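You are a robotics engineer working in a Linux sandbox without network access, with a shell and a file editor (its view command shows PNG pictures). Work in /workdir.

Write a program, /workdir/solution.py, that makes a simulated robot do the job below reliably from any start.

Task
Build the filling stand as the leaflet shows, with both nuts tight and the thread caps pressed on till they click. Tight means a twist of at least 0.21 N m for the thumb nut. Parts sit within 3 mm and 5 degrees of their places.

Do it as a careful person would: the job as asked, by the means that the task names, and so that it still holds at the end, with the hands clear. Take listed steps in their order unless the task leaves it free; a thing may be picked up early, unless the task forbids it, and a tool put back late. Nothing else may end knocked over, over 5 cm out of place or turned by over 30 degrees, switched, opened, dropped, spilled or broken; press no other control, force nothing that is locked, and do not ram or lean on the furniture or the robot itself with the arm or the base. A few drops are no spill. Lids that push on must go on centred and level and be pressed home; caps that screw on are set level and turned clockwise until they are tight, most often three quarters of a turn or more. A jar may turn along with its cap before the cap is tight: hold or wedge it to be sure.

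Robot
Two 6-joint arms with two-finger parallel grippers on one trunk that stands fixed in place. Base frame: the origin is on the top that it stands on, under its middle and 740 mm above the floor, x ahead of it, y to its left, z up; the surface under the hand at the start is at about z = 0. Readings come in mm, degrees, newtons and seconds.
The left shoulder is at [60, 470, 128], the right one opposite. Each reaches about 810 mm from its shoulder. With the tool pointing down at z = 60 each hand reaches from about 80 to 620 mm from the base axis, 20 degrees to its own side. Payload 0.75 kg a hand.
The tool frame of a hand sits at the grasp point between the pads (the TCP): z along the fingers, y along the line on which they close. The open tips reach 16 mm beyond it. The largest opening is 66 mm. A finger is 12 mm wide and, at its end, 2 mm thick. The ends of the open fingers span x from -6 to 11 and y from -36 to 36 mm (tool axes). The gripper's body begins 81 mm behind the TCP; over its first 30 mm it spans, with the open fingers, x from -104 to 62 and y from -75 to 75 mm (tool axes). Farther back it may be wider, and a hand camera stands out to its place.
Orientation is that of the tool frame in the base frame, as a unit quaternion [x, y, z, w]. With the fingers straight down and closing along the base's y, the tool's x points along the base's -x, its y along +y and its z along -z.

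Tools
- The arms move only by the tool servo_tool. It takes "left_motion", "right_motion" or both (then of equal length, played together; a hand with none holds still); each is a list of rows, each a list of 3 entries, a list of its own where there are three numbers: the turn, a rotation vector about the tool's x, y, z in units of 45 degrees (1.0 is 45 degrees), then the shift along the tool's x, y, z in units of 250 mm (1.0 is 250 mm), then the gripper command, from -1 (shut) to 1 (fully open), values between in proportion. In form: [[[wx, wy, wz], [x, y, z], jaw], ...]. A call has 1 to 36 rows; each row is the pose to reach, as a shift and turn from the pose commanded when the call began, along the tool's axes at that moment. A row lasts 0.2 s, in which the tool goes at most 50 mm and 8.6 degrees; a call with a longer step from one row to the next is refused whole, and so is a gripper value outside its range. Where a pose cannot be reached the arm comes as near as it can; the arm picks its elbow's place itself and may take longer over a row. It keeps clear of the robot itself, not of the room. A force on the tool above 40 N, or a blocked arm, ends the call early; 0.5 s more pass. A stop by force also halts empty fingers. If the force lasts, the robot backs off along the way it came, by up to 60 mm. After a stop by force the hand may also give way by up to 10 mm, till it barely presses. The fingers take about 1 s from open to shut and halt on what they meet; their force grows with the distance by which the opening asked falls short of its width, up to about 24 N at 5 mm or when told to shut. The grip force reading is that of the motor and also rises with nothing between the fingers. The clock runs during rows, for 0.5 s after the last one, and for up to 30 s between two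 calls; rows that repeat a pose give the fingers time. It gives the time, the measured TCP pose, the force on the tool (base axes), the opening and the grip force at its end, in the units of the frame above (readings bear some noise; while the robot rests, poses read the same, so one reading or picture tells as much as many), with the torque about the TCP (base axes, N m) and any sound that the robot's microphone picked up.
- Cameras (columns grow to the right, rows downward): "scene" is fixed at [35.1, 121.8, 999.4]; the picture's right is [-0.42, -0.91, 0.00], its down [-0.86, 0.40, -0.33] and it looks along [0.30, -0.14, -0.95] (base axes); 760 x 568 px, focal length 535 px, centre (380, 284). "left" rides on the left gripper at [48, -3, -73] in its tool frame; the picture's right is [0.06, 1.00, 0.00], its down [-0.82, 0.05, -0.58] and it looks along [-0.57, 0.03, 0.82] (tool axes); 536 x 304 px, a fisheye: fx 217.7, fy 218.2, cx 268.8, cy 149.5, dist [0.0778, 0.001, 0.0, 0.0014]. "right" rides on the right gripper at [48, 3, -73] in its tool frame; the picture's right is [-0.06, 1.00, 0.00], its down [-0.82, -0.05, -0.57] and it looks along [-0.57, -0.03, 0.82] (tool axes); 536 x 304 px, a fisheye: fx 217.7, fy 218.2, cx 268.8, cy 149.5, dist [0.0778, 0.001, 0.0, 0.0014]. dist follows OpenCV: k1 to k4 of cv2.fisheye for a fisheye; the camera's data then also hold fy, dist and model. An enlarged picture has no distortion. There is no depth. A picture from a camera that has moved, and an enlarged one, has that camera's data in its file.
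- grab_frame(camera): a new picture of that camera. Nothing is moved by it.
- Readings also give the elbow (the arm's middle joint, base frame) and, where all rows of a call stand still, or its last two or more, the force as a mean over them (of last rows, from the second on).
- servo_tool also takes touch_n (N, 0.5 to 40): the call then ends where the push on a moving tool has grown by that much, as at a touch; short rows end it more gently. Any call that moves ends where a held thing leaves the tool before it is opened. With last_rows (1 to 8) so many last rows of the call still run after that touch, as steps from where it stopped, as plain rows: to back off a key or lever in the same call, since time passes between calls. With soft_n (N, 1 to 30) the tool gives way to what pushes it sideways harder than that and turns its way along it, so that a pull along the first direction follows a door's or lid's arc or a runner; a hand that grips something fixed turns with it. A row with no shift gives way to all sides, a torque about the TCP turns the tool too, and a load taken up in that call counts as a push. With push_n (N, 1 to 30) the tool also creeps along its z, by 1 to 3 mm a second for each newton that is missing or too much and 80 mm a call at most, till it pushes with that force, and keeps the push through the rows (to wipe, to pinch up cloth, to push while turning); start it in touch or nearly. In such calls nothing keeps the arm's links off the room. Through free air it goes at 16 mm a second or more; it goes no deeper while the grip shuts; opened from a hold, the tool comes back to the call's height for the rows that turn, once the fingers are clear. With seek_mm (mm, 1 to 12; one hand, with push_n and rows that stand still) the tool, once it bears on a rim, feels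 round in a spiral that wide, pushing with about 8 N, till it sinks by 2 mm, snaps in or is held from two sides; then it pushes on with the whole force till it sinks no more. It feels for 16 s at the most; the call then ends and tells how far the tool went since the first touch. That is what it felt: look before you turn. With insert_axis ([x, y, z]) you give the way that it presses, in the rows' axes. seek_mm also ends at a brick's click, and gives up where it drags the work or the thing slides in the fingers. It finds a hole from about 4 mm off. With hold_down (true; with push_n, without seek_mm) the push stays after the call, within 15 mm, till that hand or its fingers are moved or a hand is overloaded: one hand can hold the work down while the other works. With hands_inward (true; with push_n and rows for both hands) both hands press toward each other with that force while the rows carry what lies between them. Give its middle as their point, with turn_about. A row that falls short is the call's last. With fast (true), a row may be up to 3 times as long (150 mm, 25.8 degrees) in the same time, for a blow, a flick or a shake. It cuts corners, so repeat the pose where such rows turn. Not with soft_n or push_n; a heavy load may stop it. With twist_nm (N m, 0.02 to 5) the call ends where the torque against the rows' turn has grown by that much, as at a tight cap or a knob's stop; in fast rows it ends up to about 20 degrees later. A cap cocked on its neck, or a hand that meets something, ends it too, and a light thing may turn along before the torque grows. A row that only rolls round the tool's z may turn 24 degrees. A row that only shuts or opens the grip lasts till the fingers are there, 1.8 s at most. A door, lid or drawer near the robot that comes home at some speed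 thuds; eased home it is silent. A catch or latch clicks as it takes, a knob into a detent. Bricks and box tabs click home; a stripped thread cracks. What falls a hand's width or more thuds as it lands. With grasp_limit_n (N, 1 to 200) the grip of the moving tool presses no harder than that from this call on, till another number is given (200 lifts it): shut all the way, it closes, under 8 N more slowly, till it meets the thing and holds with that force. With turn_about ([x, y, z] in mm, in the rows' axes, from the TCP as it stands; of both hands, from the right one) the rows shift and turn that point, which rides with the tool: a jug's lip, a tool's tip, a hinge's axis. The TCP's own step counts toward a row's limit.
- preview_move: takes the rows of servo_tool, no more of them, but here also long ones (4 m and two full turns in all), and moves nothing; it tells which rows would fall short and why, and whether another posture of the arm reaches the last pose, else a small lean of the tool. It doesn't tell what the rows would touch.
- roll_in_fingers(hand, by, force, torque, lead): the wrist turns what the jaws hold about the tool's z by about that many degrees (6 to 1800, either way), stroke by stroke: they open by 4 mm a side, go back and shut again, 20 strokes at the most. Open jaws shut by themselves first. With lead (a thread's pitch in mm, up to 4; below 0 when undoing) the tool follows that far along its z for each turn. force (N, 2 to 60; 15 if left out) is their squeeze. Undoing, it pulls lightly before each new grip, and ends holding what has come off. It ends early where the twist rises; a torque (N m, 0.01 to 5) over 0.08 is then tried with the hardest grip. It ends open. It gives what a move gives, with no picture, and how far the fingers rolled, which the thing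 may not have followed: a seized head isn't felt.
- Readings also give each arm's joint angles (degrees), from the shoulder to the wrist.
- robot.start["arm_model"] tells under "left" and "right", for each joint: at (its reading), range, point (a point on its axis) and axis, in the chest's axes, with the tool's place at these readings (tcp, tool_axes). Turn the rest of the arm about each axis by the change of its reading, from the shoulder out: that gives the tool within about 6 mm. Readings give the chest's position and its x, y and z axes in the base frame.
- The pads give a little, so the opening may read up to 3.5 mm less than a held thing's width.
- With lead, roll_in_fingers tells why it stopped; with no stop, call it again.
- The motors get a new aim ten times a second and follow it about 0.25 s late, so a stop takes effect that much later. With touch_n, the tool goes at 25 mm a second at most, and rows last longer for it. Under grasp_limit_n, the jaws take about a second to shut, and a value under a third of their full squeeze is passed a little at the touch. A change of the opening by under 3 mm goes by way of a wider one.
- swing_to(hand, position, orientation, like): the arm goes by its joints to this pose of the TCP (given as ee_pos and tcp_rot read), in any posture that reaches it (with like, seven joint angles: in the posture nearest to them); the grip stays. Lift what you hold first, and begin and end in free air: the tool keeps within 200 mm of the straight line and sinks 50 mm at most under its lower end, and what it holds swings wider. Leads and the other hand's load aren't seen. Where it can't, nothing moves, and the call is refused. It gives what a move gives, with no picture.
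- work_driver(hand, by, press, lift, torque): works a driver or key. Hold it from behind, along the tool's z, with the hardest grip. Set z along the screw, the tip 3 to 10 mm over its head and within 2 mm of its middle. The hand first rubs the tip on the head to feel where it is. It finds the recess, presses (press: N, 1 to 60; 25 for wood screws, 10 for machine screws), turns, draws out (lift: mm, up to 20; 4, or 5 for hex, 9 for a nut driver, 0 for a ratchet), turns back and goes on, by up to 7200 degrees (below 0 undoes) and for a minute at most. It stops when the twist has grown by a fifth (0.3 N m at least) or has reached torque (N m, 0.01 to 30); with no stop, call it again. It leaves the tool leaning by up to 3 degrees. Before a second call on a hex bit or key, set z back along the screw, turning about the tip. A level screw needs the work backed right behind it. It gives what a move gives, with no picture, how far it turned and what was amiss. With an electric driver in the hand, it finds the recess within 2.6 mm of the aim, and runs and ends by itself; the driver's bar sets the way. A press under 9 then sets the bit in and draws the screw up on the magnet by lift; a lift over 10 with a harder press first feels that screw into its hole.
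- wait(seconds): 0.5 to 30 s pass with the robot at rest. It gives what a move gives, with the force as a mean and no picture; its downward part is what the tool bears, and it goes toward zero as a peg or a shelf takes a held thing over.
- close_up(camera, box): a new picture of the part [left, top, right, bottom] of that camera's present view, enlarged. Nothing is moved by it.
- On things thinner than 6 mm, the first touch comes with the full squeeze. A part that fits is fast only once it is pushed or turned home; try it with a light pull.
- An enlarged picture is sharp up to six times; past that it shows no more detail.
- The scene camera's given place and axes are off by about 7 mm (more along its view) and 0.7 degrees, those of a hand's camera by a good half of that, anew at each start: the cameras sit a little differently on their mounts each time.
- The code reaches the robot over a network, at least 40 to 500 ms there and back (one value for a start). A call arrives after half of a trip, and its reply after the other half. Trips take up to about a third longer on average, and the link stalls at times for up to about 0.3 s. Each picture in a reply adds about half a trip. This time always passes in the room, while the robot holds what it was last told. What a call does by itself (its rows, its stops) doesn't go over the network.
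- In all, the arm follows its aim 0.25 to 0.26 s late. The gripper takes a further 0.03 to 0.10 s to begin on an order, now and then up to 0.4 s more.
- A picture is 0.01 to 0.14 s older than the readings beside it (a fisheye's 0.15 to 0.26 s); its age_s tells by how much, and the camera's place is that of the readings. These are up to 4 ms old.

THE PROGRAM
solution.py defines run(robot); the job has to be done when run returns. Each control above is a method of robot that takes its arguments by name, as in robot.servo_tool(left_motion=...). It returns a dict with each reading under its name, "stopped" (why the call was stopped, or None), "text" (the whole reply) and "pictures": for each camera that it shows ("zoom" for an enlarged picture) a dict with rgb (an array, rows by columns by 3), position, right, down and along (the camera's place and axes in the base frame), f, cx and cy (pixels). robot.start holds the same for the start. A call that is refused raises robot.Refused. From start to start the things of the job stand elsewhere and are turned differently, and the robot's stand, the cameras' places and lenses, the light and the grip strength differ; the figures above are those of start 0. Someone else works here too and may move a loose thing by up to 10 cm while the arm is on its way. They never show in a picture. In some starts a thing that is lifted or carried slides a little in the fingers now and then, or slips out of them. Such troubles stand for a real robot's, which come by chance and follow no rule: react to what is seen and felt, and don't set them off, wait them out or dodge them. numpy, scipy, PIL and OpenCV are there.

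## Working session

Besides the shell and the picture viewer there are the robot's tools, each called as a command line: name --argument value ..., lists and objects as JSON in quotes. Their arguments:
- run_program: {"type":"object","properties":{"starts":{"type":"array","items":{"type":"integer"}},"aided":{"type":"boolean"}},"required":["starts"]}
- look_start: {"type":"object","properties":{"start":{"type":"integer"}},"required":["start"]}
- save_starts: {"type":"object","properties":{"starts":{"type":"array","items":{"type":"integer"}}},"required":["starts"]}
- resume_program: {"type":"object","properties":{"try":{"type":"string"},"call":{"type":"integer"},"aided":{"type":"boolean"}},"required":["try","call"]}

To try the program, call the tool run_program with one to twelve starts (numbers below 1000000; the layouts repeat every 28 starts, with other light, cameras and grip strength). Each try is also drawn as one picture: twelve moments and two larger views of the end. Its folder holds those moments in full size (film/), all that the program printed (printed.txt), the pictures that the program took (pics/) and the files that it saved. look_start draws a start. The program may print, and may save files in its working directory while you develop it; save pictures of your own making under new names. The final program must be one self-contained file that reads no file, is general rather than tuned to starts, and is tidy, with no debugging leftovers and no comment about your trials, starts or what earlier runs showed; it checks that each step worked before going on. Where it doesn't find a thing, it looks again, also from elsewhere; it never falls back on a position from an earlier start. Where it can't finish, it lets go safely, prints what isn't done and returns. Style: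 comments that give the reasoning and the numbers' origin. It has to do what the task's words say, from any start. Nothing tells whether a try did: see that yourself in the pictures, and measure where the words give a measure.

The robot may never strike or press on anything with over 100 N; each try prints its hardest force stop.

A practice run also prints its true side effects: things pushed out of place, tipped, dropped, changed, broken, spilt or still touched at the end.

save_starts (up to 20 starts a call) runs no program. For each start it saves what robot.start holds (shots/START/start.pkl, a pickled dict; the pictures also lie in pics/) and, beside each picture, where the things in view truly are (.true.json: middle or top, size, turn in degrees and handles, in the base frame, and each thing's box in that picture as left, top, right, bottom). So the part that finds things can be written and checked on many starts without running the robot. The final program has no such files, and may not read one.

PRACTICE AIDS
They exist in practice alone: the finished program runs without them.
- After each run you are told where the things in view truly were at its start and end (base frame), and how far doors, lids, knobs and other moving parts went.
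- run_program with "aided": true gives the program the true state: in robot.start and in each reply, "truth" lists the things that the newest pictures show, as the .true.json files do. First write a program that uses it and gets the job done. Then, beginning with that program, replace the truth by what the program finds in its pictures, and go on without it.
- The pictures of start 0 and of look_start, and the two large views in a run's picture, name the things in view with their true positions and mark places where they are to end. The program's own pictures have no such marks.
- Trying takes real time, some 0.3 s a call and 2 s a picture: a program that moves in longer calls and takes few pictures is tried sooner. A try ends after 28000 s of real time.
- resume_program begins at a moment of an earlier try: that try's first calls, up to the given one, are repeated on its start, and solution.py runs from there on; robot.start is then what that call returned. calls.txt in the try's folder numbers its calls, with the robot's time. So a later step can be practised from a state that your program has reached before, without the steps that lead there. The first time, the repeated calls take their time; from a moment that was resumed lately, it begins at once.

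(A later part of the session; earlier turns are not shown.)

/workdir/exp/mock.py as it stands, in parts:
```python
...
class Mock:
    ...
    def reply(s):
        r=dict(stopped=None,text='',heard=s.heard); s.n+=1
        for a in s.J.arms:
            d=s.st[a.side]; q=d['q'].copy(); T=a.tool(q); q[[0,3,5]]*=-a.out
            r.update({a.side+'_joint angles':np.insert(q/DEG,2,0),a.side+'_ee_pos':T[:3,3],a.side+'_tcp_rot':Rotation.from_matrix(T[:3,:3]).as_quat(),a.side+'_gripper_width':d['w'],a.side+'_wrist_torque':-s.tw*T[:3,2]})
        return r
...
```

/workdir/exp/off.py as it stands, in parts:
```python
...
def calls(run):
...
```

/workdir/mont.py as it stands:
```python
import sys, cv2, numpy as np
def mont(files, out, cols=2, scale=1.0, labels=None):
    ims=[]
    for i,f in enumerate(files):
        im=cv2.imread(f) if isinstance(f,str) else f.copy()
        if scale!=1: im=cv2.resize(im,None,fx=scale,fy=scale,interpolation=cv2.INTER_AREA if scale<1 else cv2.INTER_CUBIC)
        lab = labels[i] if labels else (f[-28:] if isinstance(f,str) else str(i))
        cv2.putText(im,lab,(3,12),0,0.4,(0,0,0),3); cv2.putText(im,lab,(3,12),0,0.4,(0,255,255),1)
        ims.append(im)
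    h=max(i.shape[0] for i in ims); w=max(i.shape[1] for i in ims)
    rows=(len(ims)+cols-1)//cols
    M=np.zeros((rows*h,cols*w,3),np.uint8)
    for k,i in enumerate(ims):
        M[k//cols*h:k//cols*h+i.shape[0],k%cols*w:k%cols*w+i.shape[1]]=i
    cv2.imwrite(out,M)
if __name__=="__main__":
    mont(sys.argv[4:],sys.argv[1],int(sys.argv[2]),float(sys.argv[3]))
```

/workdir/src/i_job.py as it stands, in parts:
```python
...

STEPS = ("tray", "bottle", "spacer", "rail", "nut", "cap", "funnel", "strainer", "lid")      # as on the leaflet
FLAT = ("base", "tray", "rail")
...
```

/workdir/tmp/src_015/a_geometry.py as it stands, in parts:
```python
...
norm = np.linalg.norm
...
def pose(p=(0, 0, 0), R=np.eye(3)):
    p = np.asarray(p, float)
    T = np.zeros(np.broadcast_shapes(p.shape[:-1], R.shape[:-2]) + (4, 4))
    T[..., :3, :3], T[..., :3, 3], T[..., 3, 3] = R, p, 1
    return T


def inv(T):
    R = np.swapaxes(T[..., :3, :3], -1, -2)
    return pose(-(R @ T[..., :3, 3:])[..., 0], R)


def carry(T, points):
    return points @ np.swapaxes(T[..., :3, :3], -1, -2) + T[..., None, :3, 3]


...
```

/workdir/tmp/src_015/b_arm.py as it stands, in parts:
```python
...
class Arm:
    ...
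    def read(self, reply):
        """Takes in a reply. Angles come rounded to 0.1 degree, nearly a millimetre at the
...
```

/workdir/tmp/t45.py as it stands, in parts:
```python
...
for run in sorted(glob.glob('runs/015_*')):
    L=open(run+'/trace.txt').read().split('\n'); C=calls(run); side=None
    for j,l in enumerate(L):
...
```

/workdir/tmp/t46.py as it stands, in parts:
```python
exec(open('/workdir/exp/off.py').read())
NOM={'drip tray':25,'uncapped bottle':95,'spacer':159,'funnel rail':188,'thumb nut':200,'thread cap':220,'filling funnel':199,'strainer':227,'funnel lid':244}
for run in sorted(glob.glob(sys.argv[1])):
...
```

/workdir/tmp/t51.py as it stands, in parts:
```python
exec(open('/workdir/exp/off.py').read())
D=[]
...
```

View /workdir/runs/017_start40/film.png

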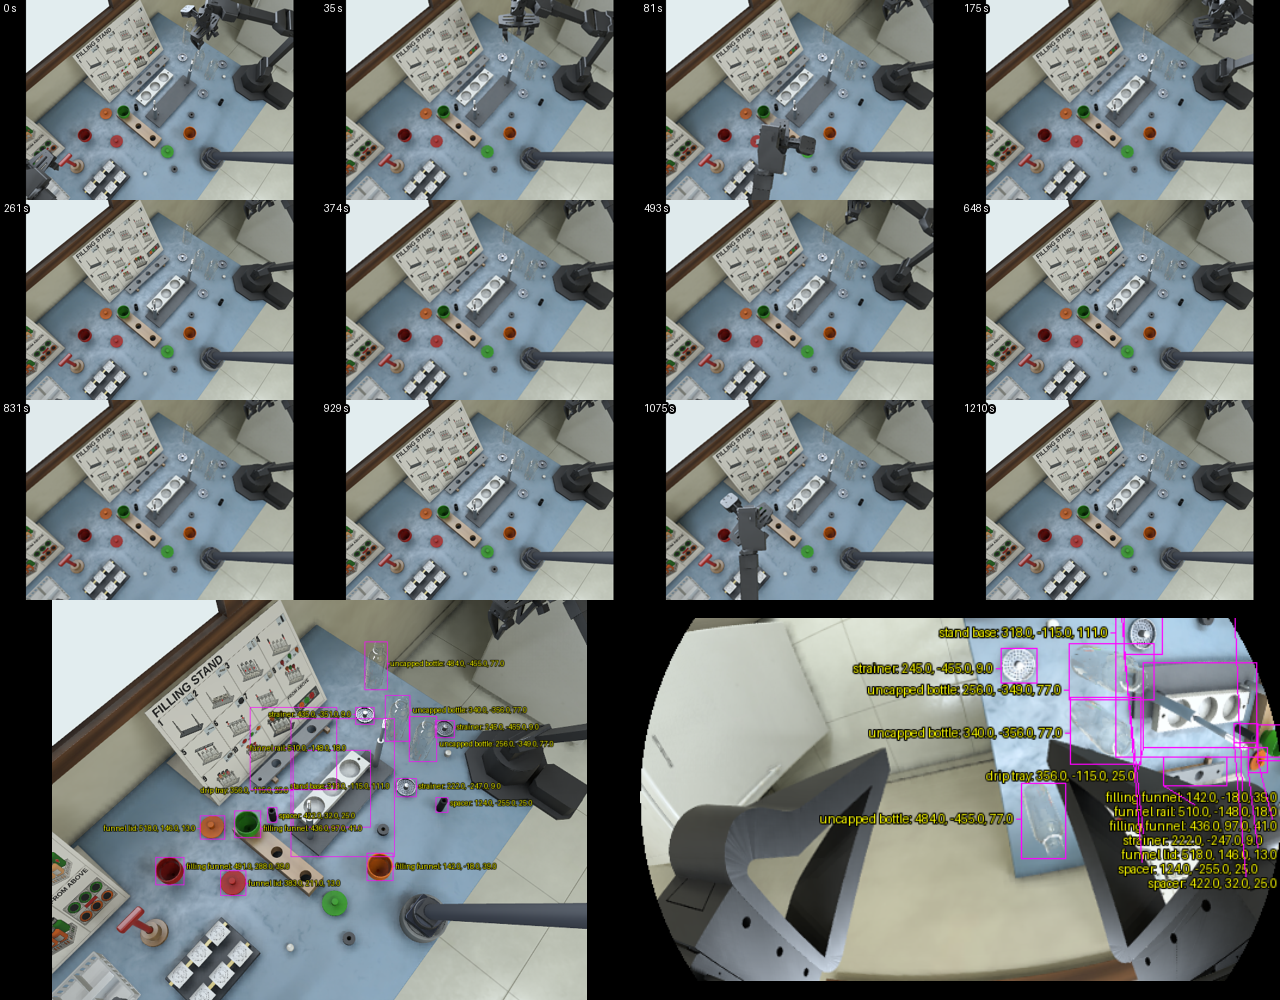

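```bash
cd /workdir; export OMP_NUM_THREADS=1; cat > tmp/t52.py <<'E'
exec(open('/workdir/exp/off.py').read())
import re
cnt=collections.Counter()
for run in sorted(glob.glob('runs/01[2-7]_*')):
    if not os.path.exists(run+'/trace.txt'): continue
    C=calls(run); L=open(run+'/trace.txt').read().split('\n'); cur=None
    for l in L:
        m=re.match(r'\s*(\d+) PICK (\w+) .* (left|right) cost',l)
        if m: cur=[m[2],m[3],None]; continue
        m=re.match(r'\s*(\d+)    grip',l)
        if m and cur and cur[2] is None: cur[2]=int(m[1]); continue
        m=re.match(r'\s*(\d+)\s+(fit \w+ held|TROUBLE)',l)
        if m and cur and cur[2]:
            kind,side,a=cur; b=int(m[1]); cur=None; cnt[kind]+=1
            name={'tray':'tray','rail':'rail','bottle':'bottle','funnel':'filling funnel','lid':'lid','strainer':'strainer','spacer':'spacer','nut':'nut','cap':'thread cap'}[kind]
            out=[]
            for i in range(a,b+1):
                r=C[i][2]
                if isinstance(r,dict) and 'time' in r and r.get('truth'):
                    T=pose(np.array(r[side+'_ee_pos']),Rotation.from_quat(r[side+'_tcp_rot']).as_matrix())
                    c=[t for t in r['truth'] if name in t['name']]
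                    if not c: continue
                    t=min(c,key=lambda t:norm(t['centre']-T[:3,3])); p=carry(inv(T),np.array([t['centre']]))[0]
                    if norm(p)<110: out.append((i,p.round().tolist(),t['tilt'],round(T[2,3])))
            if len(out)>1 and norm(np.subtract(out[0][1],out[-1][1]))>6.5: print(run,kind,out)
print(cnt)
E
python3 tmp/t52.py | cut -c1-260
```

```text
runs/012_start0 bottle [(67, [6.0, -2.0, 81.0], 0, 158), (68, [6.0, -2.0, 81.0], 0, 219), (69, [8.0, -9.0, 81.0], 2, 210)]
runs/012_start0 bottle [(104, [5.0, -1.0, 81.0], 0, 158), (105, [6.0, -1.0, 81.0], 0, 218), (106, [7.0, -8.0, 81.0], 1, 205)]
runs/012_start15 bottle [(80, [19.0, 9.0, 12.0], 88, 40), (81, [18.0, 9.0, 12.0], 88, 100), (82, [23.0, -9.0, 6.0], 2, 169), (83, [25.0, -9.0, 6.0], 2, 121)]
runs/012_start15 rail [(210, [-0.0, 1.0, 9.0], 0, 27), (211, [-0.0, 2.0, 10.0], 1, 76), (212, [-5.0, 6.0, 10.0], 1, 246)]
runs/012_start3 bottle [(122, [6.0, 10.0, 77.0], 1, 154), (123, [6.0, 10.0, 76.0], 1, 214), (124, [6.0, 3.0, 77.0], 4, 205)]
runs/012_start4 bottle [(89, [11.0, 2.0, 80.0], 0, 158), (90, [11.0, 2.0, 80.0], 0, 218), (91, [18.0, -6.0, 80.0], 0, 205)]
runs/012_start6 bottle [(161, [6.0, 4.0, 79.0], 0, 157), (162, [7.0, 3.0, 79.0], 0, 216), (163, [11.0, -1.0, 83.0], 2, 209)]
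runs/012_start8 spacer [(137, [10.0, -2.0, 30.0], 1, 56), (138, [10.0, -0.0, 29.0], 1, 115), (139, [2.0, -2.0, 30.0], 0, 288)]
runs/014_start0 bottle [(76, [7.0, -2.0, 79.0], 1, 157), (77, [7.0, -3.0, 79.0], 1, 217), (78, [9.0, -9.0, 80.0], 0, 242)]
runs/014_start11 bottle [(71, [-2.0, 2.0, 76.0], 0, 153), (72, [-2.0, 2.0, 76.0], 0, 213), (73, [-7.0, 10.0, 77.0], 0, 242)]
runs/014_start11 bottle [(87, [-1.0, 3.0, 78.0], 0, 155), (88, [-0.0, 3.0, 78.0], 0, 213), (89, [-4.0, 11.0, 78.0], 1, 241)]
runs/014_start11 bottle [(107, [-1.0, 1.0, 78.0], 0, 155), (108, [0.0, 0.0, 79.0], 0, 214), (109, [-4.0, 9.0, 78.0], 0, 244)]
runs/014_start11 spacer [(155, [-4.0, 14.0, 23.0], 0, 48), (156, [-5.0, 14.0, 22.0], 1, 108), (157, [2.0, 8.0, 23.0], 0, 286)]
runs/014_start2 funnel [(802, [15.0, -6.0, 32.0], 0, 74), (803, [15.0, -4.0, 31.0], 1, 131), (804, [17.0, 1.0, 35.0], 1, 284)]
runs/014_start4 bottle [(65, [28.0, 2.0, 79.0], 0, 160), (66, [28.0, 3.0, 80.0], 0, 219), (67, [31.0, -5.0, 79.0], 0, 252)]
runs/014_start4 bottle [(87, [11.0, 3.0, 80.0], 0, 158), (88, [11.0, 4.0, 80.0], 0, 216), (89, [16.0, -3.0, 80.0], 0, 243)]
runs/014_start4 bottle [(107, [-5.0, 8.0, 82.0], 0, 159), (108, [-5.0, 8.0, 82.0], 0, 217), (109, [16.0, -3.0, 81.0], 0, 246)]
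runs/014_start6 funnel [(848, [28.0, -5.0, 14.0], 68, 40), (849, [28.0, -5.0, 13.0], 67, 101), (850, [25.0, 1.0, 7.0], 3, 269)]
runs/014_start6 strainer [(1007, [6.0, 6.0, 19.0], 0, 28), (1008, [5.0, 6.0, 18.0], 0, 87), (1009, [7.0, -4.0, 17.0], 1, 278)]
runs/014_start6 strainer [(1026, [1.0, 2.0, 20.0], 0, 28), (1027, [1.0, 1.0, 20.0], 0, 86), (1028, [7.0, -2.0, 21.0], 1, 275)]
runs/014_start6 lid [(1066, [7.0, -2.0, 18.0], 0, 31), (1067, [10.0, -2.0, 20.0], 10, 72), (1068, [-3.0, -6.0, 19.0], 10, 54)]
runs/014_start7 bottle [(213, [19.0, 8.0, 26.0], 90, 38), (214, [19.0, 8.0, 25.0], 90, 95), (215, [29.0, 6.0, 20.0], 10, 419), (216, [34.0, -3.0, 18.0], 3, 140)]
runs/014_start7 rail [(322, [-1.0, 1.0, 11.0], 0, 29), (323, [9.0, 1.0, 72.0], 0, 91), (324, [9.0, 1.0, 72.0], 0, 91)]
runs/014_start7 rail [(365, [-0.0, 1.0, 9.0], 0, 26), (366, [7.0, 1.0, 69.0], 0, 87), (367, [7.0, 1.0, 69.0], 0, 87)]
runs/015_start0 bottle [(126, [6.0, -1.0, 81.0], 0, 158), (127, [6.0, -1.0, 81.0], 0, 217), (128, [8.0, -8.0, 81.0], 0, 241)]
runs/015_start0 funnel [(702, [19.0, 4.0, 28.0], 1, 73), (703, [19.0, 3.0, 28.0], 0, 130), (704, [24.0, -0.0, 31.0], 1, 279)]
runs/015_start0 funnel [(719, [14.0, -9.0, 40.0], 0, 82), (720, [15.0, -9.0, 40.0], 0, 142), (721, [23.0, -5.0, 39.0], 0, 293)]
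runs/015_start0 strainer [(809, [2.0, -12.0, 18.0], 0, 27), (810, [2.0, -10.0, 17.0], 0, 87), (811, [9.0, -6.0, 17.0], 0, 282)]
runs/015_start1 funnel [(601, [32.0, -6.0, 32.0], 0, 82), (602, [32.0, -5.0, 32.0], 1, 139), (603, [27.0, -5.0, 26.0], 1, 275)]
runs/015_start1 lid [(856, [-5.0, -3.0, 19.0], 0, 32), (857, [-5.0, -2.0, 20.0], 0, 90), (858, [3.0, 0.0, 18.0], 2, 324), (859, [4.0, 0.0, 17.0], 1, 280)]
runs/015_start15 bottle [(71, [20.0, 9.0, 13.0], 88, 40), (72, [18.0, 10.0, 13.0], 88, 100), (73, [24.0, -9.0, 6.0], 0, 159), (74, [24.0, -9.0, 6.0], 0, 147)]
runs/015_start15 rail [(244, [-1.0, 1.0, 9.0], 0, 27), (245, [-1.0, 3.0, 10.0], 1, 78), (246, [-6.0, 6.0, 10.0], 1, 246)]
runs/015_start15 funnel [(734, [34.0, 0.0, 17.0], 63, 48), (735, [33.0, 1.0, 16.0], 62, 110), (736, [25.0, -0.0, 11.0], 1, 269)]
runs/015_start15 funnel [(792, [26.0, 5.0, 33.0], 2, 82), (793, [26.0, 7.0, 33.0], 2, 133), (794, [19.0, 3.0, 30.0], 2, 278)]
runs/015_start15 funnel [(818, [13.0, 10.0, 41.0], 0, 83), (819, [12.0, 12.0, 41.0], 1, 142), (820, [3.0, 10.0, 40.0], 1, 286)]
runs/015_start15 strainer [(842, [8.0, 4.0, 18.0], 0, 28), (843, [8.0, 5.0, 18.0], 0, 88), (844, [1.0, 9.0, 19.0], 0, 279)]
runs/015_start2 spacer [(175, [-1.0, 3.0, 24.0], 0, 48), (176, [-1.0, 3.0, 23.0], 0, 106), (177, [1.0, -3.0, 22.0], 1, 291)]
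runs/015_start2 funnel [(748, [21.0, -4.0, 39.0], 0, 83), (749, [22.0, -3.0, 38.0], 0, 143), (750, [16.0, 1.0, 36.0], 1, 282)]
runs/015_start4 bottle [(108, [11.0, 3.0, 81.0], 0, 158), (109, [11.0, 2.0, 80.0], 0, 217), (110, [17.0, -2.0, 80.0], 1, 241)]
runs/015_start4 bottle [(131, [-5.0, 8.0, 81.0], 0, 159), (132, [-5.0, 7.0, 81.0], 0, 218), (133, [17.0, -4.0, 80.0], 1, 245)]
runs/015_start4 spacer [(154, [6.0, -2.0, 22.0], 0, 42), (155, [5.0, -2.0, 22.0], 0, 102), (156, [-8.0, 16.0, 34.0], 1, 293)]
runs/015_start4 spacer [(225, [18.0, -10.0, 23.0], 0, 48), (226, [19.0, -9.0, 23.0], 0, 108), (227, [11.0, -5.0, 23.0], 0, 284)]
runs/015_start4 funnel [(716, [35.0, -16.0, 39.0], 0, 90), (717, [35.0, -14.0, 39.0], 0, 150), (718, [33.0, -4.0, 36.0], 0, 288)]
runs/015_start4 funnel [(770, [21.0, -9.0, 36.0], 0, 76), (771, [21.0, -8.0, 36.0], 0, 135), (772, [15.0, -4.0, 37.0], 0, 281)]
runs/015_start4 strainer [(801, [7.0, -3.0, 21.0], 0, 31), (802, [8.0, -2.0, 20.0], 0, 88), (803, [15.0, -10.0, 19.0], 0, 279)]
runs/015_start4 strainer [(829, [6.0, 2.0, 17.0], 0, 26), (830, [4.0, 2.0, 17.0], 0, 84), (831, [11.0, -7.0, 16.0], 0, 276)]
runs/015_start4 strainer [(855, [12.0, 4.0, 17.0], 0, 26), (856, [9.0, 5.0, 17.0], 0, 84), (857, [13.0, -8.0, 18.0], 0, 274)]
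runs/015_start4 lid [(911, [26.0, -13.0, 14.0], 0, 38), (912, [26.0, -12.0, 13.0], 1, 102), (913, [19.0, -8.0, 20.0], 1, 294)]
runs/015_start6 bottle [(71, [6.0, 3.0, 81.0], 0, 158), (72, [5.0, 4.0, 81.0], 0, 218), (73, [9.0, 1.0, 88.0], 0, 245)]
runs/015_start6 bottle [(297, [4.0, 8.0, 81.0], 0, 158), (298, [4.0, 7.0, 81.0], 0, 218), (299, [8.0, -0.0, 80.0], 0, 243)]
runs/015_start8 spacer [(157, [10.0, -2.0, 28.0], 0, 54), (158, [10.0, -1.0, 28.0], 1, 113), (159, [3.0, -2.0, 28.0], 1, 286)]
runs/015_start8 funnel [(725, [33.0, 5.0, 37.0], 68, 49), (726, [31.0, 4.0, 37.0], 68, 103), (727, [24.0, -17.0, 18.0], 1, 264)]
runs/015_start8 lid [(891, [7.0, -12.0, 10.0], 0, 25), (892, [5.0, -11.0, 11.0], 1, 82), (893, [2.0, -4.0, 22.0], 1, 281)]
runs/017_start35 bottle [(134, [-2.0, 4.0, 80.0], 0, 157), (135, [-2.0, 4.0, 80.0], 0, 218), (136, [-0.0, 11.0, 79.0], 0, 242)]
runs/017_start35 rail [(214, [7.0, -1.0, 7.0], 0, 24), (215, [7.0, -1.0, 7.0], 1, 78), (216, [1.0, 5.0, 9.0], 3, 281), (217, [-1.0, 5.0, 9.0], 0, 245)]
runs/017_start35 funnel [(716, [21.0, -2.0, 33.0], 0, 78), (717, [22.0, -2.0, 34.0], 0, 137), (718, [19.0, 7.0, 36.0], 0, 287)]
runs/017_start35 funnel [(742, [1.0, 10.0, 35.0], 0, 74), (743, [2.0, 10.0, 35.0], 1, 132), (744, [-9.0, 2.0, 37.0], 1, 282)]
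runs/017_start35 strainer [(785, [3.0, 0.0, 17.0], 0, 26), (786, [4.0, 1.0, 21.0], 0, 86), (787, [3.0, 8.0, 20.0], 0, 277)]
runs/017_start35 lid [(900, [10.0, 0.0, 15.0], 0, 31), (901, [10.0, -0.0, 15.0], 0, 90), (902, [13.0, 5.0, 18.0], 0, 289)]
runs/017_start37 funnel [(618, [20.0, -0.0, 24.0], 0, 73), (619, [20.0, -2.0, 23.0], 0, 130), (620, [26.0, 3.0, 27.0], 0, 283)]
runs/017_start38 spacer [(176, [11.0, 0.0, 25.0], 0, 52), (177, [11.0, 0.0, 25.0], 0, 112), (178, [5.0, 3.0, 24.0], 0, 282)]
runs/017_start38 funnel [(769, [22.0, 1.0, 41.0], 0, 86), (770, [23.0, 3.0, 41.0], 0, 146), (771, [23.0, 13.0, 42.0], 1, 291)]
runs/017_start38 lid [(903, [-9.0, 7.0, 21.0], 0, 28), (904, [-10.0, 8.0, 22.0], 1, 87), (905, [12.0, 12.0, 24.0], 1, 294)]
runs/017_start39 bottle [(69, [-2.0, 2.0, 80.0], 0, 157), (70, [-2.0, 3.0, 80.0], 0, 217), (71, [-7.0, 11.0, 80.0], 0, 244)]
runs/017_start39 bottle [(98, [-2.0, 3.0, 81.0], 0, 158), (99, [-2.0, 3.0, 81.0], 0, 217), (100, [-4.0, 11.0, 80.0], 0, 242)]
runs/017_start39 bottle [(128, [-2.0, -0.0, 81.0], 0, 158), (129, [-2.0, -0.0, 81.0], 1, 216), (130, [-6.0, 9.0, 81.0], 0, 244)]
runs/017_start39 spacer [(189, [-6.0, 13.0, 24.0], 0, 49), (190, [-5.0, 13.0, 24.0], 0, 109), (191, [0.0, 9.0, 25.0], 1, 284)]
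runs/017_start39 rail [(210, [9.0, -3.0, 11.0], 0, 27), (211, [9.0, -4.0, 11.0], 0, 79), (212, [-3.0, 7.0, 11.0], 13, 304), (213, [-6.0, 5.0, 11.0], 1, 246)]
runs/017_start39 funnel [(608, [-7.0, 14.0, 38.0], 0, 77), (609, [-5.0, 13.0, 38.0], 1, 136), (610, [-5.0, 7.0, 38.0], 0, 283)]
runs/017_start39 strainer [(651, [2.0, 2.0, 17.0], 0, 26), (652, [2.0, 2.0, 16.0], 0, 86), (653, [-1.0, 9.0, 16.0], 1, 276)]
runs/017_start39 strainer [(676, [2.0, 0.0, 17.0], 0, 26), (677, [2.0, -1.0, 17.0], 0, 86), (678, [-2.0, 11.0, 17.0], 1, 276)]
runs/017_start39 strainer [(701, [9.0, 3.0, 16.0], 0, 26), (702, [9.0, 2.0, 16.0], 0, 85), (703, [1.0, 11.0, 16.0], 0, 276)]
runs/017_start39 lid [(766, [11.0, 17.0, 10.0], 0, 27), (767, [10.0, 15.0, 9.0], 1, 89), (768, [4.0, 3.0, 12.0], 1, 276)]
runs/017_start40 tray [(46, [10.0, -1.0, 11.0], 0, 24), (47, [9.0, -0.0, 11.0], 0, 80), (48, [18.0, -36.0, 51.0], 0, 76), (49, [18.0, -36.0, 51.0], 0, 76)]
runs/017_start41 tray [(47, [3.0, -0.0, 13.0], 0, 25), (48, [17.0, -2.0, 71.0], 0, 84), (49, [17.0, -2.0, 71.0], 0, 84)]
runs/017_start41 funnel [(719, [19.0, -2.0, 37.0], 0, 82), (720, [19.0, -0.0, 37.0], 1, 136), (721, [13.0, 2.0, 37.0], 0, 282)]
runs/017_start41 funnel [(763, [-7.0, 1.0, 35.0], 0, 76), (764, [-8.0, 2.0, 35.0], 0, 135), (765, [5.0, -1.0, 38.0], 10, 352), (766, [5.0, -2.0, 37.0], 0, 278)]
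runs/017_start41 strainer [(780, [4.0, 1.0, 22.0], 0, 31), (781, [5.0, -1.0, 21.0], 1, 90), (782, [4.0, -7.0, 20.0], 1, 280)]
runs/017_start41 strainer [(834, [-1.0, -0.0, 18.0], 0, 27), (835, [-2.0, -1.0, 17.0], 0, 86), (836, [1.0, -7.0, 17.0], 1, 277)]
runs/017_start41 lid [(861, [6.0, -6.0, 13.0], 0, 27), (862, [6.0, -5.0, 13.0], 0, 86), (863, [6.0, 0.0, 18.0], 0, 285)]
runs/017_start42 bottle [(108, [4.0, -5.0, 81.0], 0, 158), (109, [5.0, -5.0, 81.0], 0, 217), (110, [4.0, -12.0, 82.0], 0, 247)]
runs/017_start42 funnel [(614, [29.0, 0.0, 40.0], 0, 87), (615, [29.0, -1.0, 40.0], 1, 158), (616, [22.0, -7.0, 38.0], 0, 291)]
runs/017_start42 funnel [(635, [-2.0, -12.0, 42.0], 0, 81), (636, [-3.0, -12.0, 41.0], 0, 141), (637, [4.0, -9.0, 40.0], 0, 286)]
runs/017_start42 lid [(743, [8.0, 3.0, 16.0], 0, 30), (744, [7.0, 3.0, 16.0], 0, 89), (745, [4.0, -6.0, 15.0], 0, 278)]
runs/017_start42 lid [(762, [17.0, -0.0, 22.0], 0, 40), (763, [17.0, -1.0, 23.0], 1, 104), (764, [5.0, -5.0, 22.0], 0, 286)]
runs/017_start44 funnel [(576, [18.0, 10.0, 38.0], 0, 81), (577, [18.0, 9.0, 38.0], 0, 140), (578, [23.0, 5.0, 33.0], 0, 290)]
runs/017_start44 funnel [(609, [6.0, 1.0, 34.0], 0, 73), (610, [6.0, 3.0, 34.0], 0, 135), (611, [12.0, 6.0, 35.0], 0, 283)]
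runs/017_start44 strainer [(709, [1.0, 5.0, 18.0], 0, 26), (710, [1.0, 6.0, 18.0], 18, 86), (711, [-4.0, -0.0, 16.0], 18, 276)]
runs/017_start44 lid [(795, [6.0, 3.0, 13.0], 0, 27), (796, [7.0, 3.0, 13.0], 0, 88), (797, [14.0, 6.0, 16.0], 0, 289)]
runs/017_start45 bottle [(74, [-3.0, 3.0, 80.0], 0, 157), (75, [-3.0, 3.0, 81.0], 0, 216), (76, [-7.0, 9.0, 82.0], 1, 247)]
runs/017_start45 bottle [(102, [-3.0, -3.0, 80.0], 0, 157), (103, [-4.0, -2.0, 80.0], 0, 215), (104, [-7.0, 7.0, 81.0], 1, 242)]
runs/017_start45 bottle [(137, [-2.0, -1.0, 80.0], 0, 157), (138, [-2.0, -0.0, 80.0], 0, 215), (139, [-5.0, 9.0, 82.0], 1, 244)]
runs/017_start45 spacer [(162, [12.0, 8.0, 21.0], 0, 49), (163, [10.0, 8.0, 20.0], 0, 108), (164, [0.0, 12.0, 26.0], 0, 286)]
runs/017_start45 funnel [(588, [15.0, 20.0, 31.0], 0, 74), (589, [15.0, 20.0, 31.0], 0, 132), (590, [13.0, 11.0, 29.0], 1, 279)]
runs/017_start45 funnel [(615, [23.0, 1.0, 36.0], 0, 83), (616, [22.0, 3.0, 36.0], 0, 142), (617, [18.0, -7.0, 34.0], 0, 280)]
runs/017_start45 strainer [(658, [5.0, 7.0, 16.0], 0, 26), (659, [4.0, 5.0, 15.0], 0, 87), (660, [-3.0, 11.0, 19.0], 1, 277)]
runs/017_start45 strainer [(685, [-5.0, -7.0, 17.0], 0, 26), (686, [-4.0, -7.0, 16.0], 0, 86), (687, [-3.0, 11.0, 18.0], 1, 278)]
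runs/017_start45 strainer [(711, [-1.0, -1.0, 17.0], 0, 26), (712, [1.0, -1.0, 17.0], 0, 86), (713, [3.0, 10.0, 21.0], 0, 280)]
runs/017_start45 lid [(756, [7.0, -1.0, 16.0], 0, 30), (757, [6.0, -0.0, 16.0], 0, 89), (758, [3.0, -7.0, 18.0], 1, 281)]
runs/017_start45 lid [(782, [-92.0, 29.0, 16.0], 0, 34), (784, [-56.0, 53.0, 39.0], 0, 285)]
runs/017_start46 funnel [(640, [35.0, 8.0, 33.0], 0, 85), (641, [35.0, 6.0, 33.0], 1, 144), (642, [25.0, 2.0, 19.0], 1, 278)]
runs/017_start46 funnel [(667, [24.0, -2.0, 37.0], 1, 82), (668, [24.0, -0.0, 37.0], 1, 142), (669, [19.0, 1.0, 34.0], 1, 284)]
runs/017_start46 funnel [(742, [10.0, 6.0, 42.0], 67, 40), (743, [9.0, 6.0, 42.0], 67, 99), (744, [10.0, -0.0, 38.0], 1, 283)]
runs/017_start46 lid [(854, [5.0, 6.0, 13.0], 0, 27), (855, [2.0, 4.0, 11.0], 1, 87), (856, [8.0, -3.0, 11.0], 0, 282)]
Counter({'bottle': 116, 'spacer': 58, 'funnel': 58, 'lid': 57, 'strainer': 56, 'cap': 53, 'nut': 51, 'tray': 37, 'rail': 33})
```

```bash
cd /workdir; cat src/c_shapes.py src/a_geometry.py | head -250
```

```text
# -------------------------------------------------------------------------------------- shapes

class Solid:
    """A convex body as planes. Slanted planes that only touch it are added, so that the
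    largest height over the planes is close to the true distance at corners too."""

    def __init__(self, points):
        self.points = np.array(points, float)
        slanted = unit(np.array([v for v in itertools.product((-1.0, 0, 1), repeat=3) if any(v)]))
        normals = np.unique(np.vstack([ConvexHull(self.points).equations[:, :3], slanted]).round(3), axis=0)
        self.normals, self.offsets = normals, (self.points @ normals.T).max(0)
        self.middle = (self.points.min(0) + self.points.max(0)) / 2
        self.radius = norm(self.points - self.middle, axis=1).max()

    def distance(self, points):
        return (points @ self.normals.T - self.offsets).max(-1)

    def hides(self, points, eye, grown):
        """Whether the line of sight from each point to the eye passes through it."""
        here = points @ self.normals.T - self.offsets - grown
        there = self.normals @ eye - self.offsets - grown
        crossing = here / (here - there + 1e-9)
        enters, leaves = np.where(here > 0, crossing, 0).max(1), np.where(there > 0, crossing, 1).min(1)
        return (enters < leaves) & ~((here > 0) & (there > 0)).any(1)


def block(xs, ys, zs):
    return Solid(list(itertools.product(xs, ys, zs)))


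def circle(r, z, x=0.0, count=16):
    a = (np.arange(count) + 0.5) * 2 * np.pi / count
    return np.c_[x + r * np.cos(a), r * np.sin(a), z + 0 * a]


def segment(a, b, spacing=4.0):
    """Edge samples are rows of a point and the piece of edge that it stands for."""
    a, b = np.array(a, float), np.array(b, float)
    count = max(3, int(norm(b - a) / spacing))
    return np.c_[a + np.outer(np.arange(count) + 0.5, b - a) / count, np.tile((b - a) / count, (count, 1))]


def ring(r, z, x=0.0):
    points = circle(r, z, x, count=max(24, int(2 * r)))
    return np.c_[points, (np.roll(points, -1, 0) - np.roll(points, 1, 0)) / 2]


class Shape:
    """A part in its own axes (z up, origin under its middle): edges to see, solids to avoid.
    rings: (r, z, x); cones: (r0, z0, r1, z1, x), with outlines; boxes: three (from, to);
    behind: boxes that show no edges; mouth: the radius of an opening in its top. A clear part has
    folds: rings (r, z) that show only as its outline, with the degrees by which the faces below and above look up."""

    def __init__(self, rings=(), cones=(), boxes=(), behind=(), folds=(), mouth=0):
        self.cones, self.boxes, self.folds, self.clear, self.mouth = cones, boxes, folds, bool(folds), mouth
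        self.solids = [block(*box) for box in (*boxes, *behind)]
        self.solids += [Solid(np.vstack([circle(r0, z0, *x), circle(r1, z1, *x)])) for r0, z0, r1, z1, *x in cones]
        edges = [ring(*numbers) for numbers in rings]
        for box in boxes:
            corners = np.array(list(itertools.product(*box)), float)
            edges += [segment(a, b, 6) for a, b in itertools.combinations(corners, 2) if (a != b).sum() == 1]
        self.edges = edges
        points = np.vstack([solid.points for solid in self.solids])
        self.height, self.reach = points[:, 2].max(), norm(points[:, :2], axis=1).max()
        self.widest = max(cones, key=lambda cone: cone[0] + cone[2], default=(0, 0, 0, 0))[:4]
        self.heart = Z * (self.widest[1] + self.widest[3]) / 2
        # Points all over the surface stand in for the part while it is carried.
        self.skin = np.vstack([e[::2, :3] for e in edges[len(rings):]] + [
            circle(r0 + t * (r1 - r0), z0 + t * (z1 - z0), *x, count=10)
            for r0, z0, r1, z1, *x in cones for t in np.linspace(0, 1, 2 + int((z1 - z0) / 30))])

    def outlines(self, eye):
        """The lines along which the cones and folds turn away from the eye."""
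        found = []
        for r, z, *faces in self.folds:
            edge = ring(r, z)
            facing = [(edge[:, :2] @ eye[:2] / r - r) * np.cos(up * DEG) + (eye[2] - z) * np.sin(up * DEG) for up in faces]
            found.append(edge[facing[0] * facing[1] < 0])
        for r0, z0, r1, z1, *x in self.cones:
            axis = X * sum(x)
            away = eye - axis
            cosine = (r0 + (r1 - r0) * (eye[2] - z0) / (z1 - z0)) / (norm(away[:2]) + 1e-9)
            lines = []
            for side in (1, -1) if abs(cosine) < 0.95 else ():
                out = turn(2, np.arctan2(away[1], away[0]) + side * np.arccos(cosine)) @ X
                lines.append(segment(axis + r0 * out + z0 * Z, axis + r1 * out + z1 * Z, 3))
            found.append(np.vstack(lines) if lines else np.zeros((0, 6)))
        return found

    def seen_from(self, eye):
        edges = np.vstack(self.edges + self.outlines(eye))
        for solid in () if self.clear else self.solids:
            edges = edges[~solid.hides(edges[:, :3], eye, -0.1)]
        return edges


# Sizes of the parts, measured in enlarged pictures from many sides.
POSTS, PINS, POCKETS = (-128.0, 128.0), (-104.0, 104.0), (-68.0, 0.0, 68.0)
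PLATE, PIN_TOP, SHOULDER, STUD_TOP = 14.0, 38.0, 133.5, 221.3
SHAPES = {
    "leaflet": Shape(boxes=[((-210, 210), (0, 3), (0, 320))], behind=[((-205, 205), (3, 170), (0, 300))]),
    "base": Shape(
        rings=[(r, z, x) for x in POSTS for r, z in ((8, PLATE), (8, SHOULDER), (3.5, STUD_TOP))],
        cones=[(r, z0, r, z1, x) for x in POSTS for r, z0, z1 in ((8, PLATE, SHOULDER), (4, SHOULDER, STUD_TOP))]
        + [(3, PLATE, 3, PIN_TOP - 4, x) for x in PINS],
        boxes=[((-150, 150), (-45, 45), (0, PLATE))]),
    "tray": Shape(rings=[(25.4, 22, x) for x in POCKETS] + [(3.5, 22, x) for x in PINS],
                  boxes=[((-113, 113), (-29.5, 29.5), (0, 22))]),
    "rail": Shape(rings=[(12.1, 8, x) for x in POCKETS] + [(4.5, 8, x) for x in POSTS],
                  boxes=[((-145, 145), (-20, 20), (0, 8))]),
    "bottle": Shape(rings=[(12.6, 128.5), (15.8, 134.5), (13.3, 152.5)], folds=[(24, 1, -90, 0), (23.7, 113, 0, 35)],
                    cones=[(24, 0, 24, 113), (23.7, 113, 14, 129), (13.2, 134.5, 13.2, 154)]),
    "spacer": Shape(rings=[(9, 0), (9, 50), (4.75, 50)], cones=[(9, 0, 9, 50)]),
    "nut": Shape(rings=[(13.9, 6), (13.9, 16), (4.5, 16)], cones=[(8, 0, 8, 6), (13.9, 6, 13.9, 16)]),
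    "cap": Shape(rings=[(8, 0), (8, 12)], cones=[(8, 0, 8, 12)]),
    "funnel": Shape(rings=[(5, 0), (16.3, 31), (28, 53), (28, 78), (25, 78)],
                    cones=[(5, 0, 6.5, 19), (10.8, 22, 10.8, 31), (16.3, 31, 16.3, 33), (14, 33, 28, 53), (28, 53, 28, 78)],
                    mouth=24.5),
    "strainer": Shape(rings=[(24.3, 0), (24.3, 8.5), (5.6, 18)], cones=[(24.3, 0, 24.3, 8.5), (5.7, 8.5, 5.7, 18)]),
    "lid": Shape(rings=[(29, 6), (29, 9), (7.2, 9), (7.2, 25.5)],
                 cones=[(24, 0, 24, 6), (29, 6, 29, 9), (7.2, 9, 7.2, 25.5)]),
}

# The gripper in tool axes, from side views. A finger is a wedge: its y counts from half the
# opening, and its inner face slants away from the other finger.
FINGER = np.array([[x, y, z] for z, xs, ys in ((16, (-3.5, 9.5), (0, 2)), (-28, (-21, 19), (5, 24)),
                                               (-46, (-29, 25), (7, 28)), (-72, (-21, 19), (7, 28)))
                   for x in xs for y in ys], float)
FINGERS = {side: Solid(FINGER * [1, side, 1]) for side in (1, -1)}
HAND_SOLIDS = [block((-25, 25), (-75, 75), (-100, -72)), block((-104, 30), (-28, 28), (-135, -88)),
               block((-30, 30), (-32, 32), (-225, -100))]
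FOREARM_SOLID = block((-35, 35), (-40, 40), (-30, FOREARM))
UPPER_ARM_SOLID = block((-35, 85), (-50, 50), (0, 330))
# The same as balls (x, y, z, radius), to measure how far the moving arm is from the solids.
FINGER_BALLS = np.array([(x, y, z, r) for z, y, r, xs in (
    (14, 1.5, 2, (-2, 3, 8)), (8, 3, 2.5, (-4, 3, 9)), (0, 5.5, 4, (-6, 2, 9)), (-11, 9, 6, (-9, 10)),
    (-26, 14, 10, (-11, 10)), (-45, 17, 12, (-18, 0, 15)), (-62, 17, 12, (-10, 10))) for x in xs], float)
BODY_BALLS = np.array([(x, y, -85, 17) for x in (-10, 10) for y in (-62, -38, -13, 13, 38, 62)]
                      + [(50, 0, -82, 13), (31, 0, -87, 12), (-86, 9, -113, 25), (-86, -9, -113, 25),
                         (-45, 0, -115, 25), (-10, 0, -120, 36), (0, 0, -160, 38), (0, 0, -200, 42)], float)


def arm_solids(arm, q, width):
    """Poses and solids of an arm, the fingers first."""
    elbow, _, fore, T = arm.chain(q)
    return ([(T @ pose(side * width / 2 * Y), solid) for side, solid in FINGERS.items()]
            + [(T, solid) for solid in HAND_SOLIDS]
            + [(pose(elbow, fore), FOREARM_SOLID), (pose(arm.shoulder, turn(2, q[0]) @ turn(1, q[1])), UPPER_ARM_SOLID)])


def arm_balls(arm, q, width):
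    """Middles and radii of an arm's balls, the fingers first, for an array of postures."""
    elbow, wrist, _, T = arm.chain(q)
    finger = FINGER_BALLS + [0, width / 2, 0, 0]
    hand = np.vstack([finger, finger * [1, -1, 1, 1], BODY_BALLS])
    along = np.linspace(0.15, 1, 6)[:, None]
    forearm = wrist[..., None, :] + along * (elbow - wrist)[..., None, :]
    return np.concatenate([carry(T, hand[:, :3]), forearm], -2), np.r_[hand[:, 3], [42.0] * 6]
"""Builds the filling stand: tray, bottles, spacers, rail, nuts, caps, funnels, strainers, lids.

The arms' readings are off by millimetres and degrees, the fits have half a millimetre of play.
So one Kalman filter holds the errors of arms and cameras together with the poses of all parts,
and is fed by fitting the parts' edges to pictures. Every step is planned against that model,
aimed from a last close picture, and checked before the next begins. Units: mm, radians, N.
"""
import collections
import contextlib
import functools
import itertools

import cv2
import numpy as np
from scipy import ndimage
from scipy.spatial import ConvexHull
from scipy.spatial.transform import Rotation

DEG = np.pi / 180
X, Y, Z = np.eye(3)
norm = np.linalg.norm


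class Trouble(Exception):
    """A step did not work out; the text tells what was seen or felt."""


# ------------------------------------------------------------------------------------ geometry

def turn(axis, angle):
    """Rotation matrices about axis 0, 1 or 2, for an array of angles."""
    angle = np.asarray(angle, float)
    R = np.zeros(angle.shape + (3, 3))
    i, j = (axis + 1) % 3, (axis + 2) % 3
    R[..., axis, axis] = 1
    R[..., i, i] = R[..., j, j] = np.cos(angle)
    R[..., j, i] = np.sin(angle)
    R[..., i, j] = -R[..., j, i]
    return R


def pose(p=(0, 0, 0), R=np.eye(3)):
    p = np.asarray(p, float)
    T = np.zeros(np.broadcast_shapes(p.shape[:-1], R.shape[:-2]) + (4, 4))
    T[..., :3, :3], T[..., :3, 3], T[..., 3, 3] = R, p, 1
    return T


def inv(T):
    R = np.swapaxes(T[..., :3, :3], -1, -2)
    return pose(-(R @ T[..., :3, 3:])[..., 0], R)


def carry(T, points):
    return points @ np.swapaxes(T[..., :3, :3], -1, -2) + T[..., None, :3, 3]


def raised(T, dz):
    return pose(np.multiply.outer(dz, Z)) @ T


def from_twist(v):
    """The pose of six numbers: a shift and a rotation vector."""
    return pose(v[..., :3], Rotation.from_rotvec(v[..., 3:]).as_matrix())


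def to_twist(T):
    return np.concatenate([T[..., :3, 3], Rotation.from_matrix(T[..., :3, :3]).as_rotvec()], -1)


def unit(v):
    return v / (norm(v, axis=-1, keepdims=True) + 1e-12)


def between(a, b):
    """The angle between two directions."""
    return np.arccos(np.clip(np.sum(unit(a) * unit(b), -1), -1, 1))


def pointing_down(heading, lean=0.0, roll=0.0):
    """Tool axes: the camera looks toward the heading, and the fingers lean that way."""
    return turn(2, heading) @ turn(1, -np.asarray(lean)) @ turn(0, roll) @ np.diag([-1.0, 1, -1])
```

```bash
cd /workdir; python3 - <<'E'
import re,glob,numpy as np
for f in sorted(glob.glob('runs/01[4-7]*/trace.txt')):
    for l in open(f):
        m=re.match(r'\s*(\d+)\s+fit (\w+) held hand .*?moved \[([^\]]*)\]',l)
        if m:
            v=np.array(m[3].split(),float)
            if np.abs(v[:3]).max()>3 or np.abs(v[3:]).max()>4: print(f.split('/')[1],l.strip()[:130])
E
grep -n "TROUBLE\|!!" runs/017*/trace.txt | grep -v "start40\|snap" | cut -c1-200
```

```text
014_start1 77    fit bottle held hand b52 b84 t98 moved [ 7.8 -2.4 -0.1 -0.9 -3.2 -0. ]
014_start1 95    fit bottle held hand b49 b87 t98 moved [-6.8 -0.3  1.5 -0.2  2.4  0. ]
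014_start1 107    fit bottle held hand b45 b87 t97 moved [-0.7  5.   2.   2.   0.4  0. ]
014_start4 183    fit bottle held hand b48 b84 t82 moved [-5.3 -4.7 -0.2 -1.6  2.4 -0. ]
014_start6 225    fit rail held hand r87 b57 moved [ 0.1 -0.  -0.1 -0.1  9.6  0.1]
014_start6 270    fit rail held hand r83 moved [ 0.4  0.   0.6  0.2 -6.6 -0.3]
014_start6 1069    fit lid held hand l80 moved [  0.5  -3.3   0.8 -10.    0.4   0. ]
014_start7 77    fit bottle held hand b55 b82 t89 moved [ 4.8 -1.9 -0.6 -0.8 -1.6 -0. ]
014_start7 126    fit bottle held hand b50 b86 t84 moved [ 6.7  0.7 -0.8  0.1 -2.8 -0. ]
015_start15 140    fit bottle held hand b61 b75 t90 moved [ 6.  -0.8 -1.4 -0.4 -2.3 -0. ]
015_start2 69    fit bottle held hand b47 b75 t84 moved [ 4.6  2.6 -0.2  0.8 -2.1 -0. ]
015_start2 86    fit bottle held hand b57 b74 t85 moved [-2.5 -3.1  1.5 -1.1  1.1  0. ]
015_start2 121    fit bottle held hand b50 b86 t93 moved [-3.6  1.3 -1.   0.5  1.5  0. ]
015_start3 77    fit bottle held hand b59 b85 t95 moved [ 6.2  0.4 -0.4 -0.  -2.5  0. ]
015_start3 934    fit strainer held hand s85 b86 t63 r77 f78 f75 f29 s62 s83 moved [ 0.4  0.   3.3  0.   4.  -0. ]
015_start4 719    fit funnel held hand f71 b100 r82 f100 moved [-3.2  0.9 -1.8  0.4  1.6 -0. ]
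015_start6 74    fit bottle held hand b37 b78 t96 moved [ 5.8 -1.   0.3 -0.3 -2.1 -0. ]
015_start6 92    fit bottle held hand b30 b86 t96 moved [ 2.9 -3.2  0.4 -1.1 -0.8  0. ]
015_start6 111    fit bottle held hand b33 b84 t95 moved [-1.5  0.8 -3.7 -0.  -1.2  0. ]
015_start6 140    fit bottle held hand b39 b78 t89 moved [ 4.5  3.4 -0.1  1.2 -1.9 -0.1] [ 1.4 -1.3 -0.   0.  -0.   0.3]
015_start6 161    fit bottle held hand b38 b67 t90 moved [ 3.  -3.2  1.6 -1.9 -1.4  0.1] [-1.   0.4  0.   0.   0.   0. ]
017_start38 922    fit lid held hand l94 moved [-1.1 -0.   4.8  0.2  0.9 -0. ] stand92
017_start44 394    fit nut held hand n84 moved [-0.   0.3 -5.5  1.6  0.  -0. ] stand85
017_start44 735    fit strainer held hand s89 moved [ 3.4  0.1 -3.7  0.2 -0.8 -0. ] stand79
runs/017_start35/trace.txt:94: 293    !! stopped in row 10 (right hand): it sank and bears again, or is held from two sides; the commanded pose is now the measured one None w 26.2
runs/017_start35/trace.txt:212: 658    !! stopped in row 10 (left hand): it sank and bears again, or is held from two sides; the commanded pose is now the measured one None w 14.9
runs/017_start37/trace.txt:250: 665 TROUBLE the fingers met 0 mm instead of the strainer
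runs/017_start38/trace.txt:1:   4    !! stopped in row 13 (left hand): the force on the tool passed its limit at 40 N (the readings are from after the stop); the commanded pose is now the measured one
runs/017_start38/trace.txt:95: 322    !! stopped in row 10 (right hand): it sank and bears again, or is held from two sides; the commanded pose is now the measured one None w 25.6
runs/017_start38/trace.txt:128: 373    !! stopped in row 7 (left hand): the torque grew by the amount asked; the commanded pose is now the measured one None w 25.9
runs/017_start38/trace.txt:226: 704 TROUBLE the funnel is not where it was
runs/017_start38/trace.txt:330: 954 TROUBLE no hand finds a way to bring a lid to its place
runs/017_start38/trace.txt:331: 954 TROUBLE no hand finds a way to bring a lid to its place
runs/017_start38/trace.txt:333: 988 TROUBLE no hand finds a way to bring a lid to its place
runs/017_start38/trace.txt:335:1022 TROUBLE no hand finds a way to bring a lid to its place
runs/017_start38/trace.txt:337:1059 TROUBLE no hand finds a way to bring a lid to its place
runs/017_start39/trace.txt:96: 266    !! stopped in row 11 (left hand): the torque grew by the amount asked; the commanded pose is now the measured one None w 26.6
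runs/017_start39/trace.txt:113: 309    !! stopped in row 10 (left hand): the torque grew by the amount asked; the commanded pose is now the measured one None w 25.3
runs/017_start39/trace.txt:120: 335    !! stopped in row 7 (left hand): the torque grew by the amount asked; the commanded pose is now the measured one None w 25.9
runs/017_start39/trace.txt:132: 370    !! stopped in row 10 (left hand): the torque grew by the amount asked; the commanded pose is now the measured one None w 26.3
runs/017_start41/trace.txt:6:  48    !! stopped in row 8 (right hand): the held thing left the tool; the commanded pose is now the measured one None w 0.1
runs/017_start41/trace.txt:7:  49 TROUBLE the tray has slipped out of the fingers
runs/017_start41/trace.txt:114: 330    !! stopped in row 28 (right hand): the torque grew by the amount asked; the commanded pose is now the measured one None w 26.6
runs/017_start41/trace.txt:121: 346    !! stopped in row 22 (right hand): the torque grew by the amount asked; the commanded pose is now the measured one None w 26.5
runs/017_start41/trace.txt:156: 493    !! stopped in row 7 (left hand): the torque grew by the amount asked; the commanded pose is now the measured one None w 25.8
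runs/017_start41/trace.txt:158: 509    !! stopped in row 3 (left hand): the force on the tool passed its limit at 40 N (the readings are from after the stop); the commanded pose is now the measured on
runs/017_start41/trace.txt:164: 518    !! stopped in row 5 (left hand): the torque grew by the amount asked; the commanded pose is now the measured one None w 25.6
runs/017_start41/trace.txt:181: 569    !! stopped in row 8 (left hand): the torque grew by the amount asked; the commanded pose is now the measured one None w 25.8
runs/017_start41/trace.txt:188: 599    !! stopped in row 28 (left hand): the torque grew by the amount asked; the commanded pose is now the measured one None w 26.5
runs/017_start41/trace.txt:201: 645    !! stopped in row 3 (left hand): the torque grew by the amount asked; the commanded pose is now the measured one None w 27.0
runs/017_start42/trace.txt:102: 273    !! stopped in row 28 (right hand): the torque grew by the amount asked; the commanded pose is now the measured one None w 25.5
runs/017_start42/trace.txt:109: 291    !! stopped in row 6 (right hand): the torque grew by the amount asked; the commanded pose is now the measured one None w 25.8
runs/017_start42/trace.txt:116: 323    !! stopped in row 9 (right hand): the torque grew by the amount asked; the commanded pose is now the measured one None w 26.7
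runs/017_start42/trace.txt:123: 352    !! stopped in row 28 (right hand): the torque grew by the amount asked; the commanded pose is now the measured one None w 26.9
runs/017_start42/trace.txt:162: 460    !! stopped in row 36 (right hand): the torque grew by the amount asked; the commanded pose is now the measured one None w 26.0
runs/017_start42/trace.txt:169: 472    !! stopped in row 31 (right hand): the torque grew by the amount asked; the commanded pose is now the measured one None w 26.0
runs/017_start44/trace.txt:130: 371    !! stopped in row 3 (right hand): the force on the tool passed its limit at 40 N (the readings are from after the stop); the commanded pose is now the measured o
runs/017_start44/trace.txt:248: 659 TROUBLE the right arm was stopped: it fell short
runs/017_start46/trace.txt:164: 443    !! stopped in row 28 (right hand): the torque grew by the amount asked; the commanded pose is now the measured one None w 25.9
runs/017_start46/trace.txt:244: 696    !! stopped in row 9 (right hand): the held thing left the tool; the commanded pose is now the measured one thud w 20.9
runs/017_start46/trace.txt:245: 697 TROUBLE the funnel has slipped out of the fingers
```

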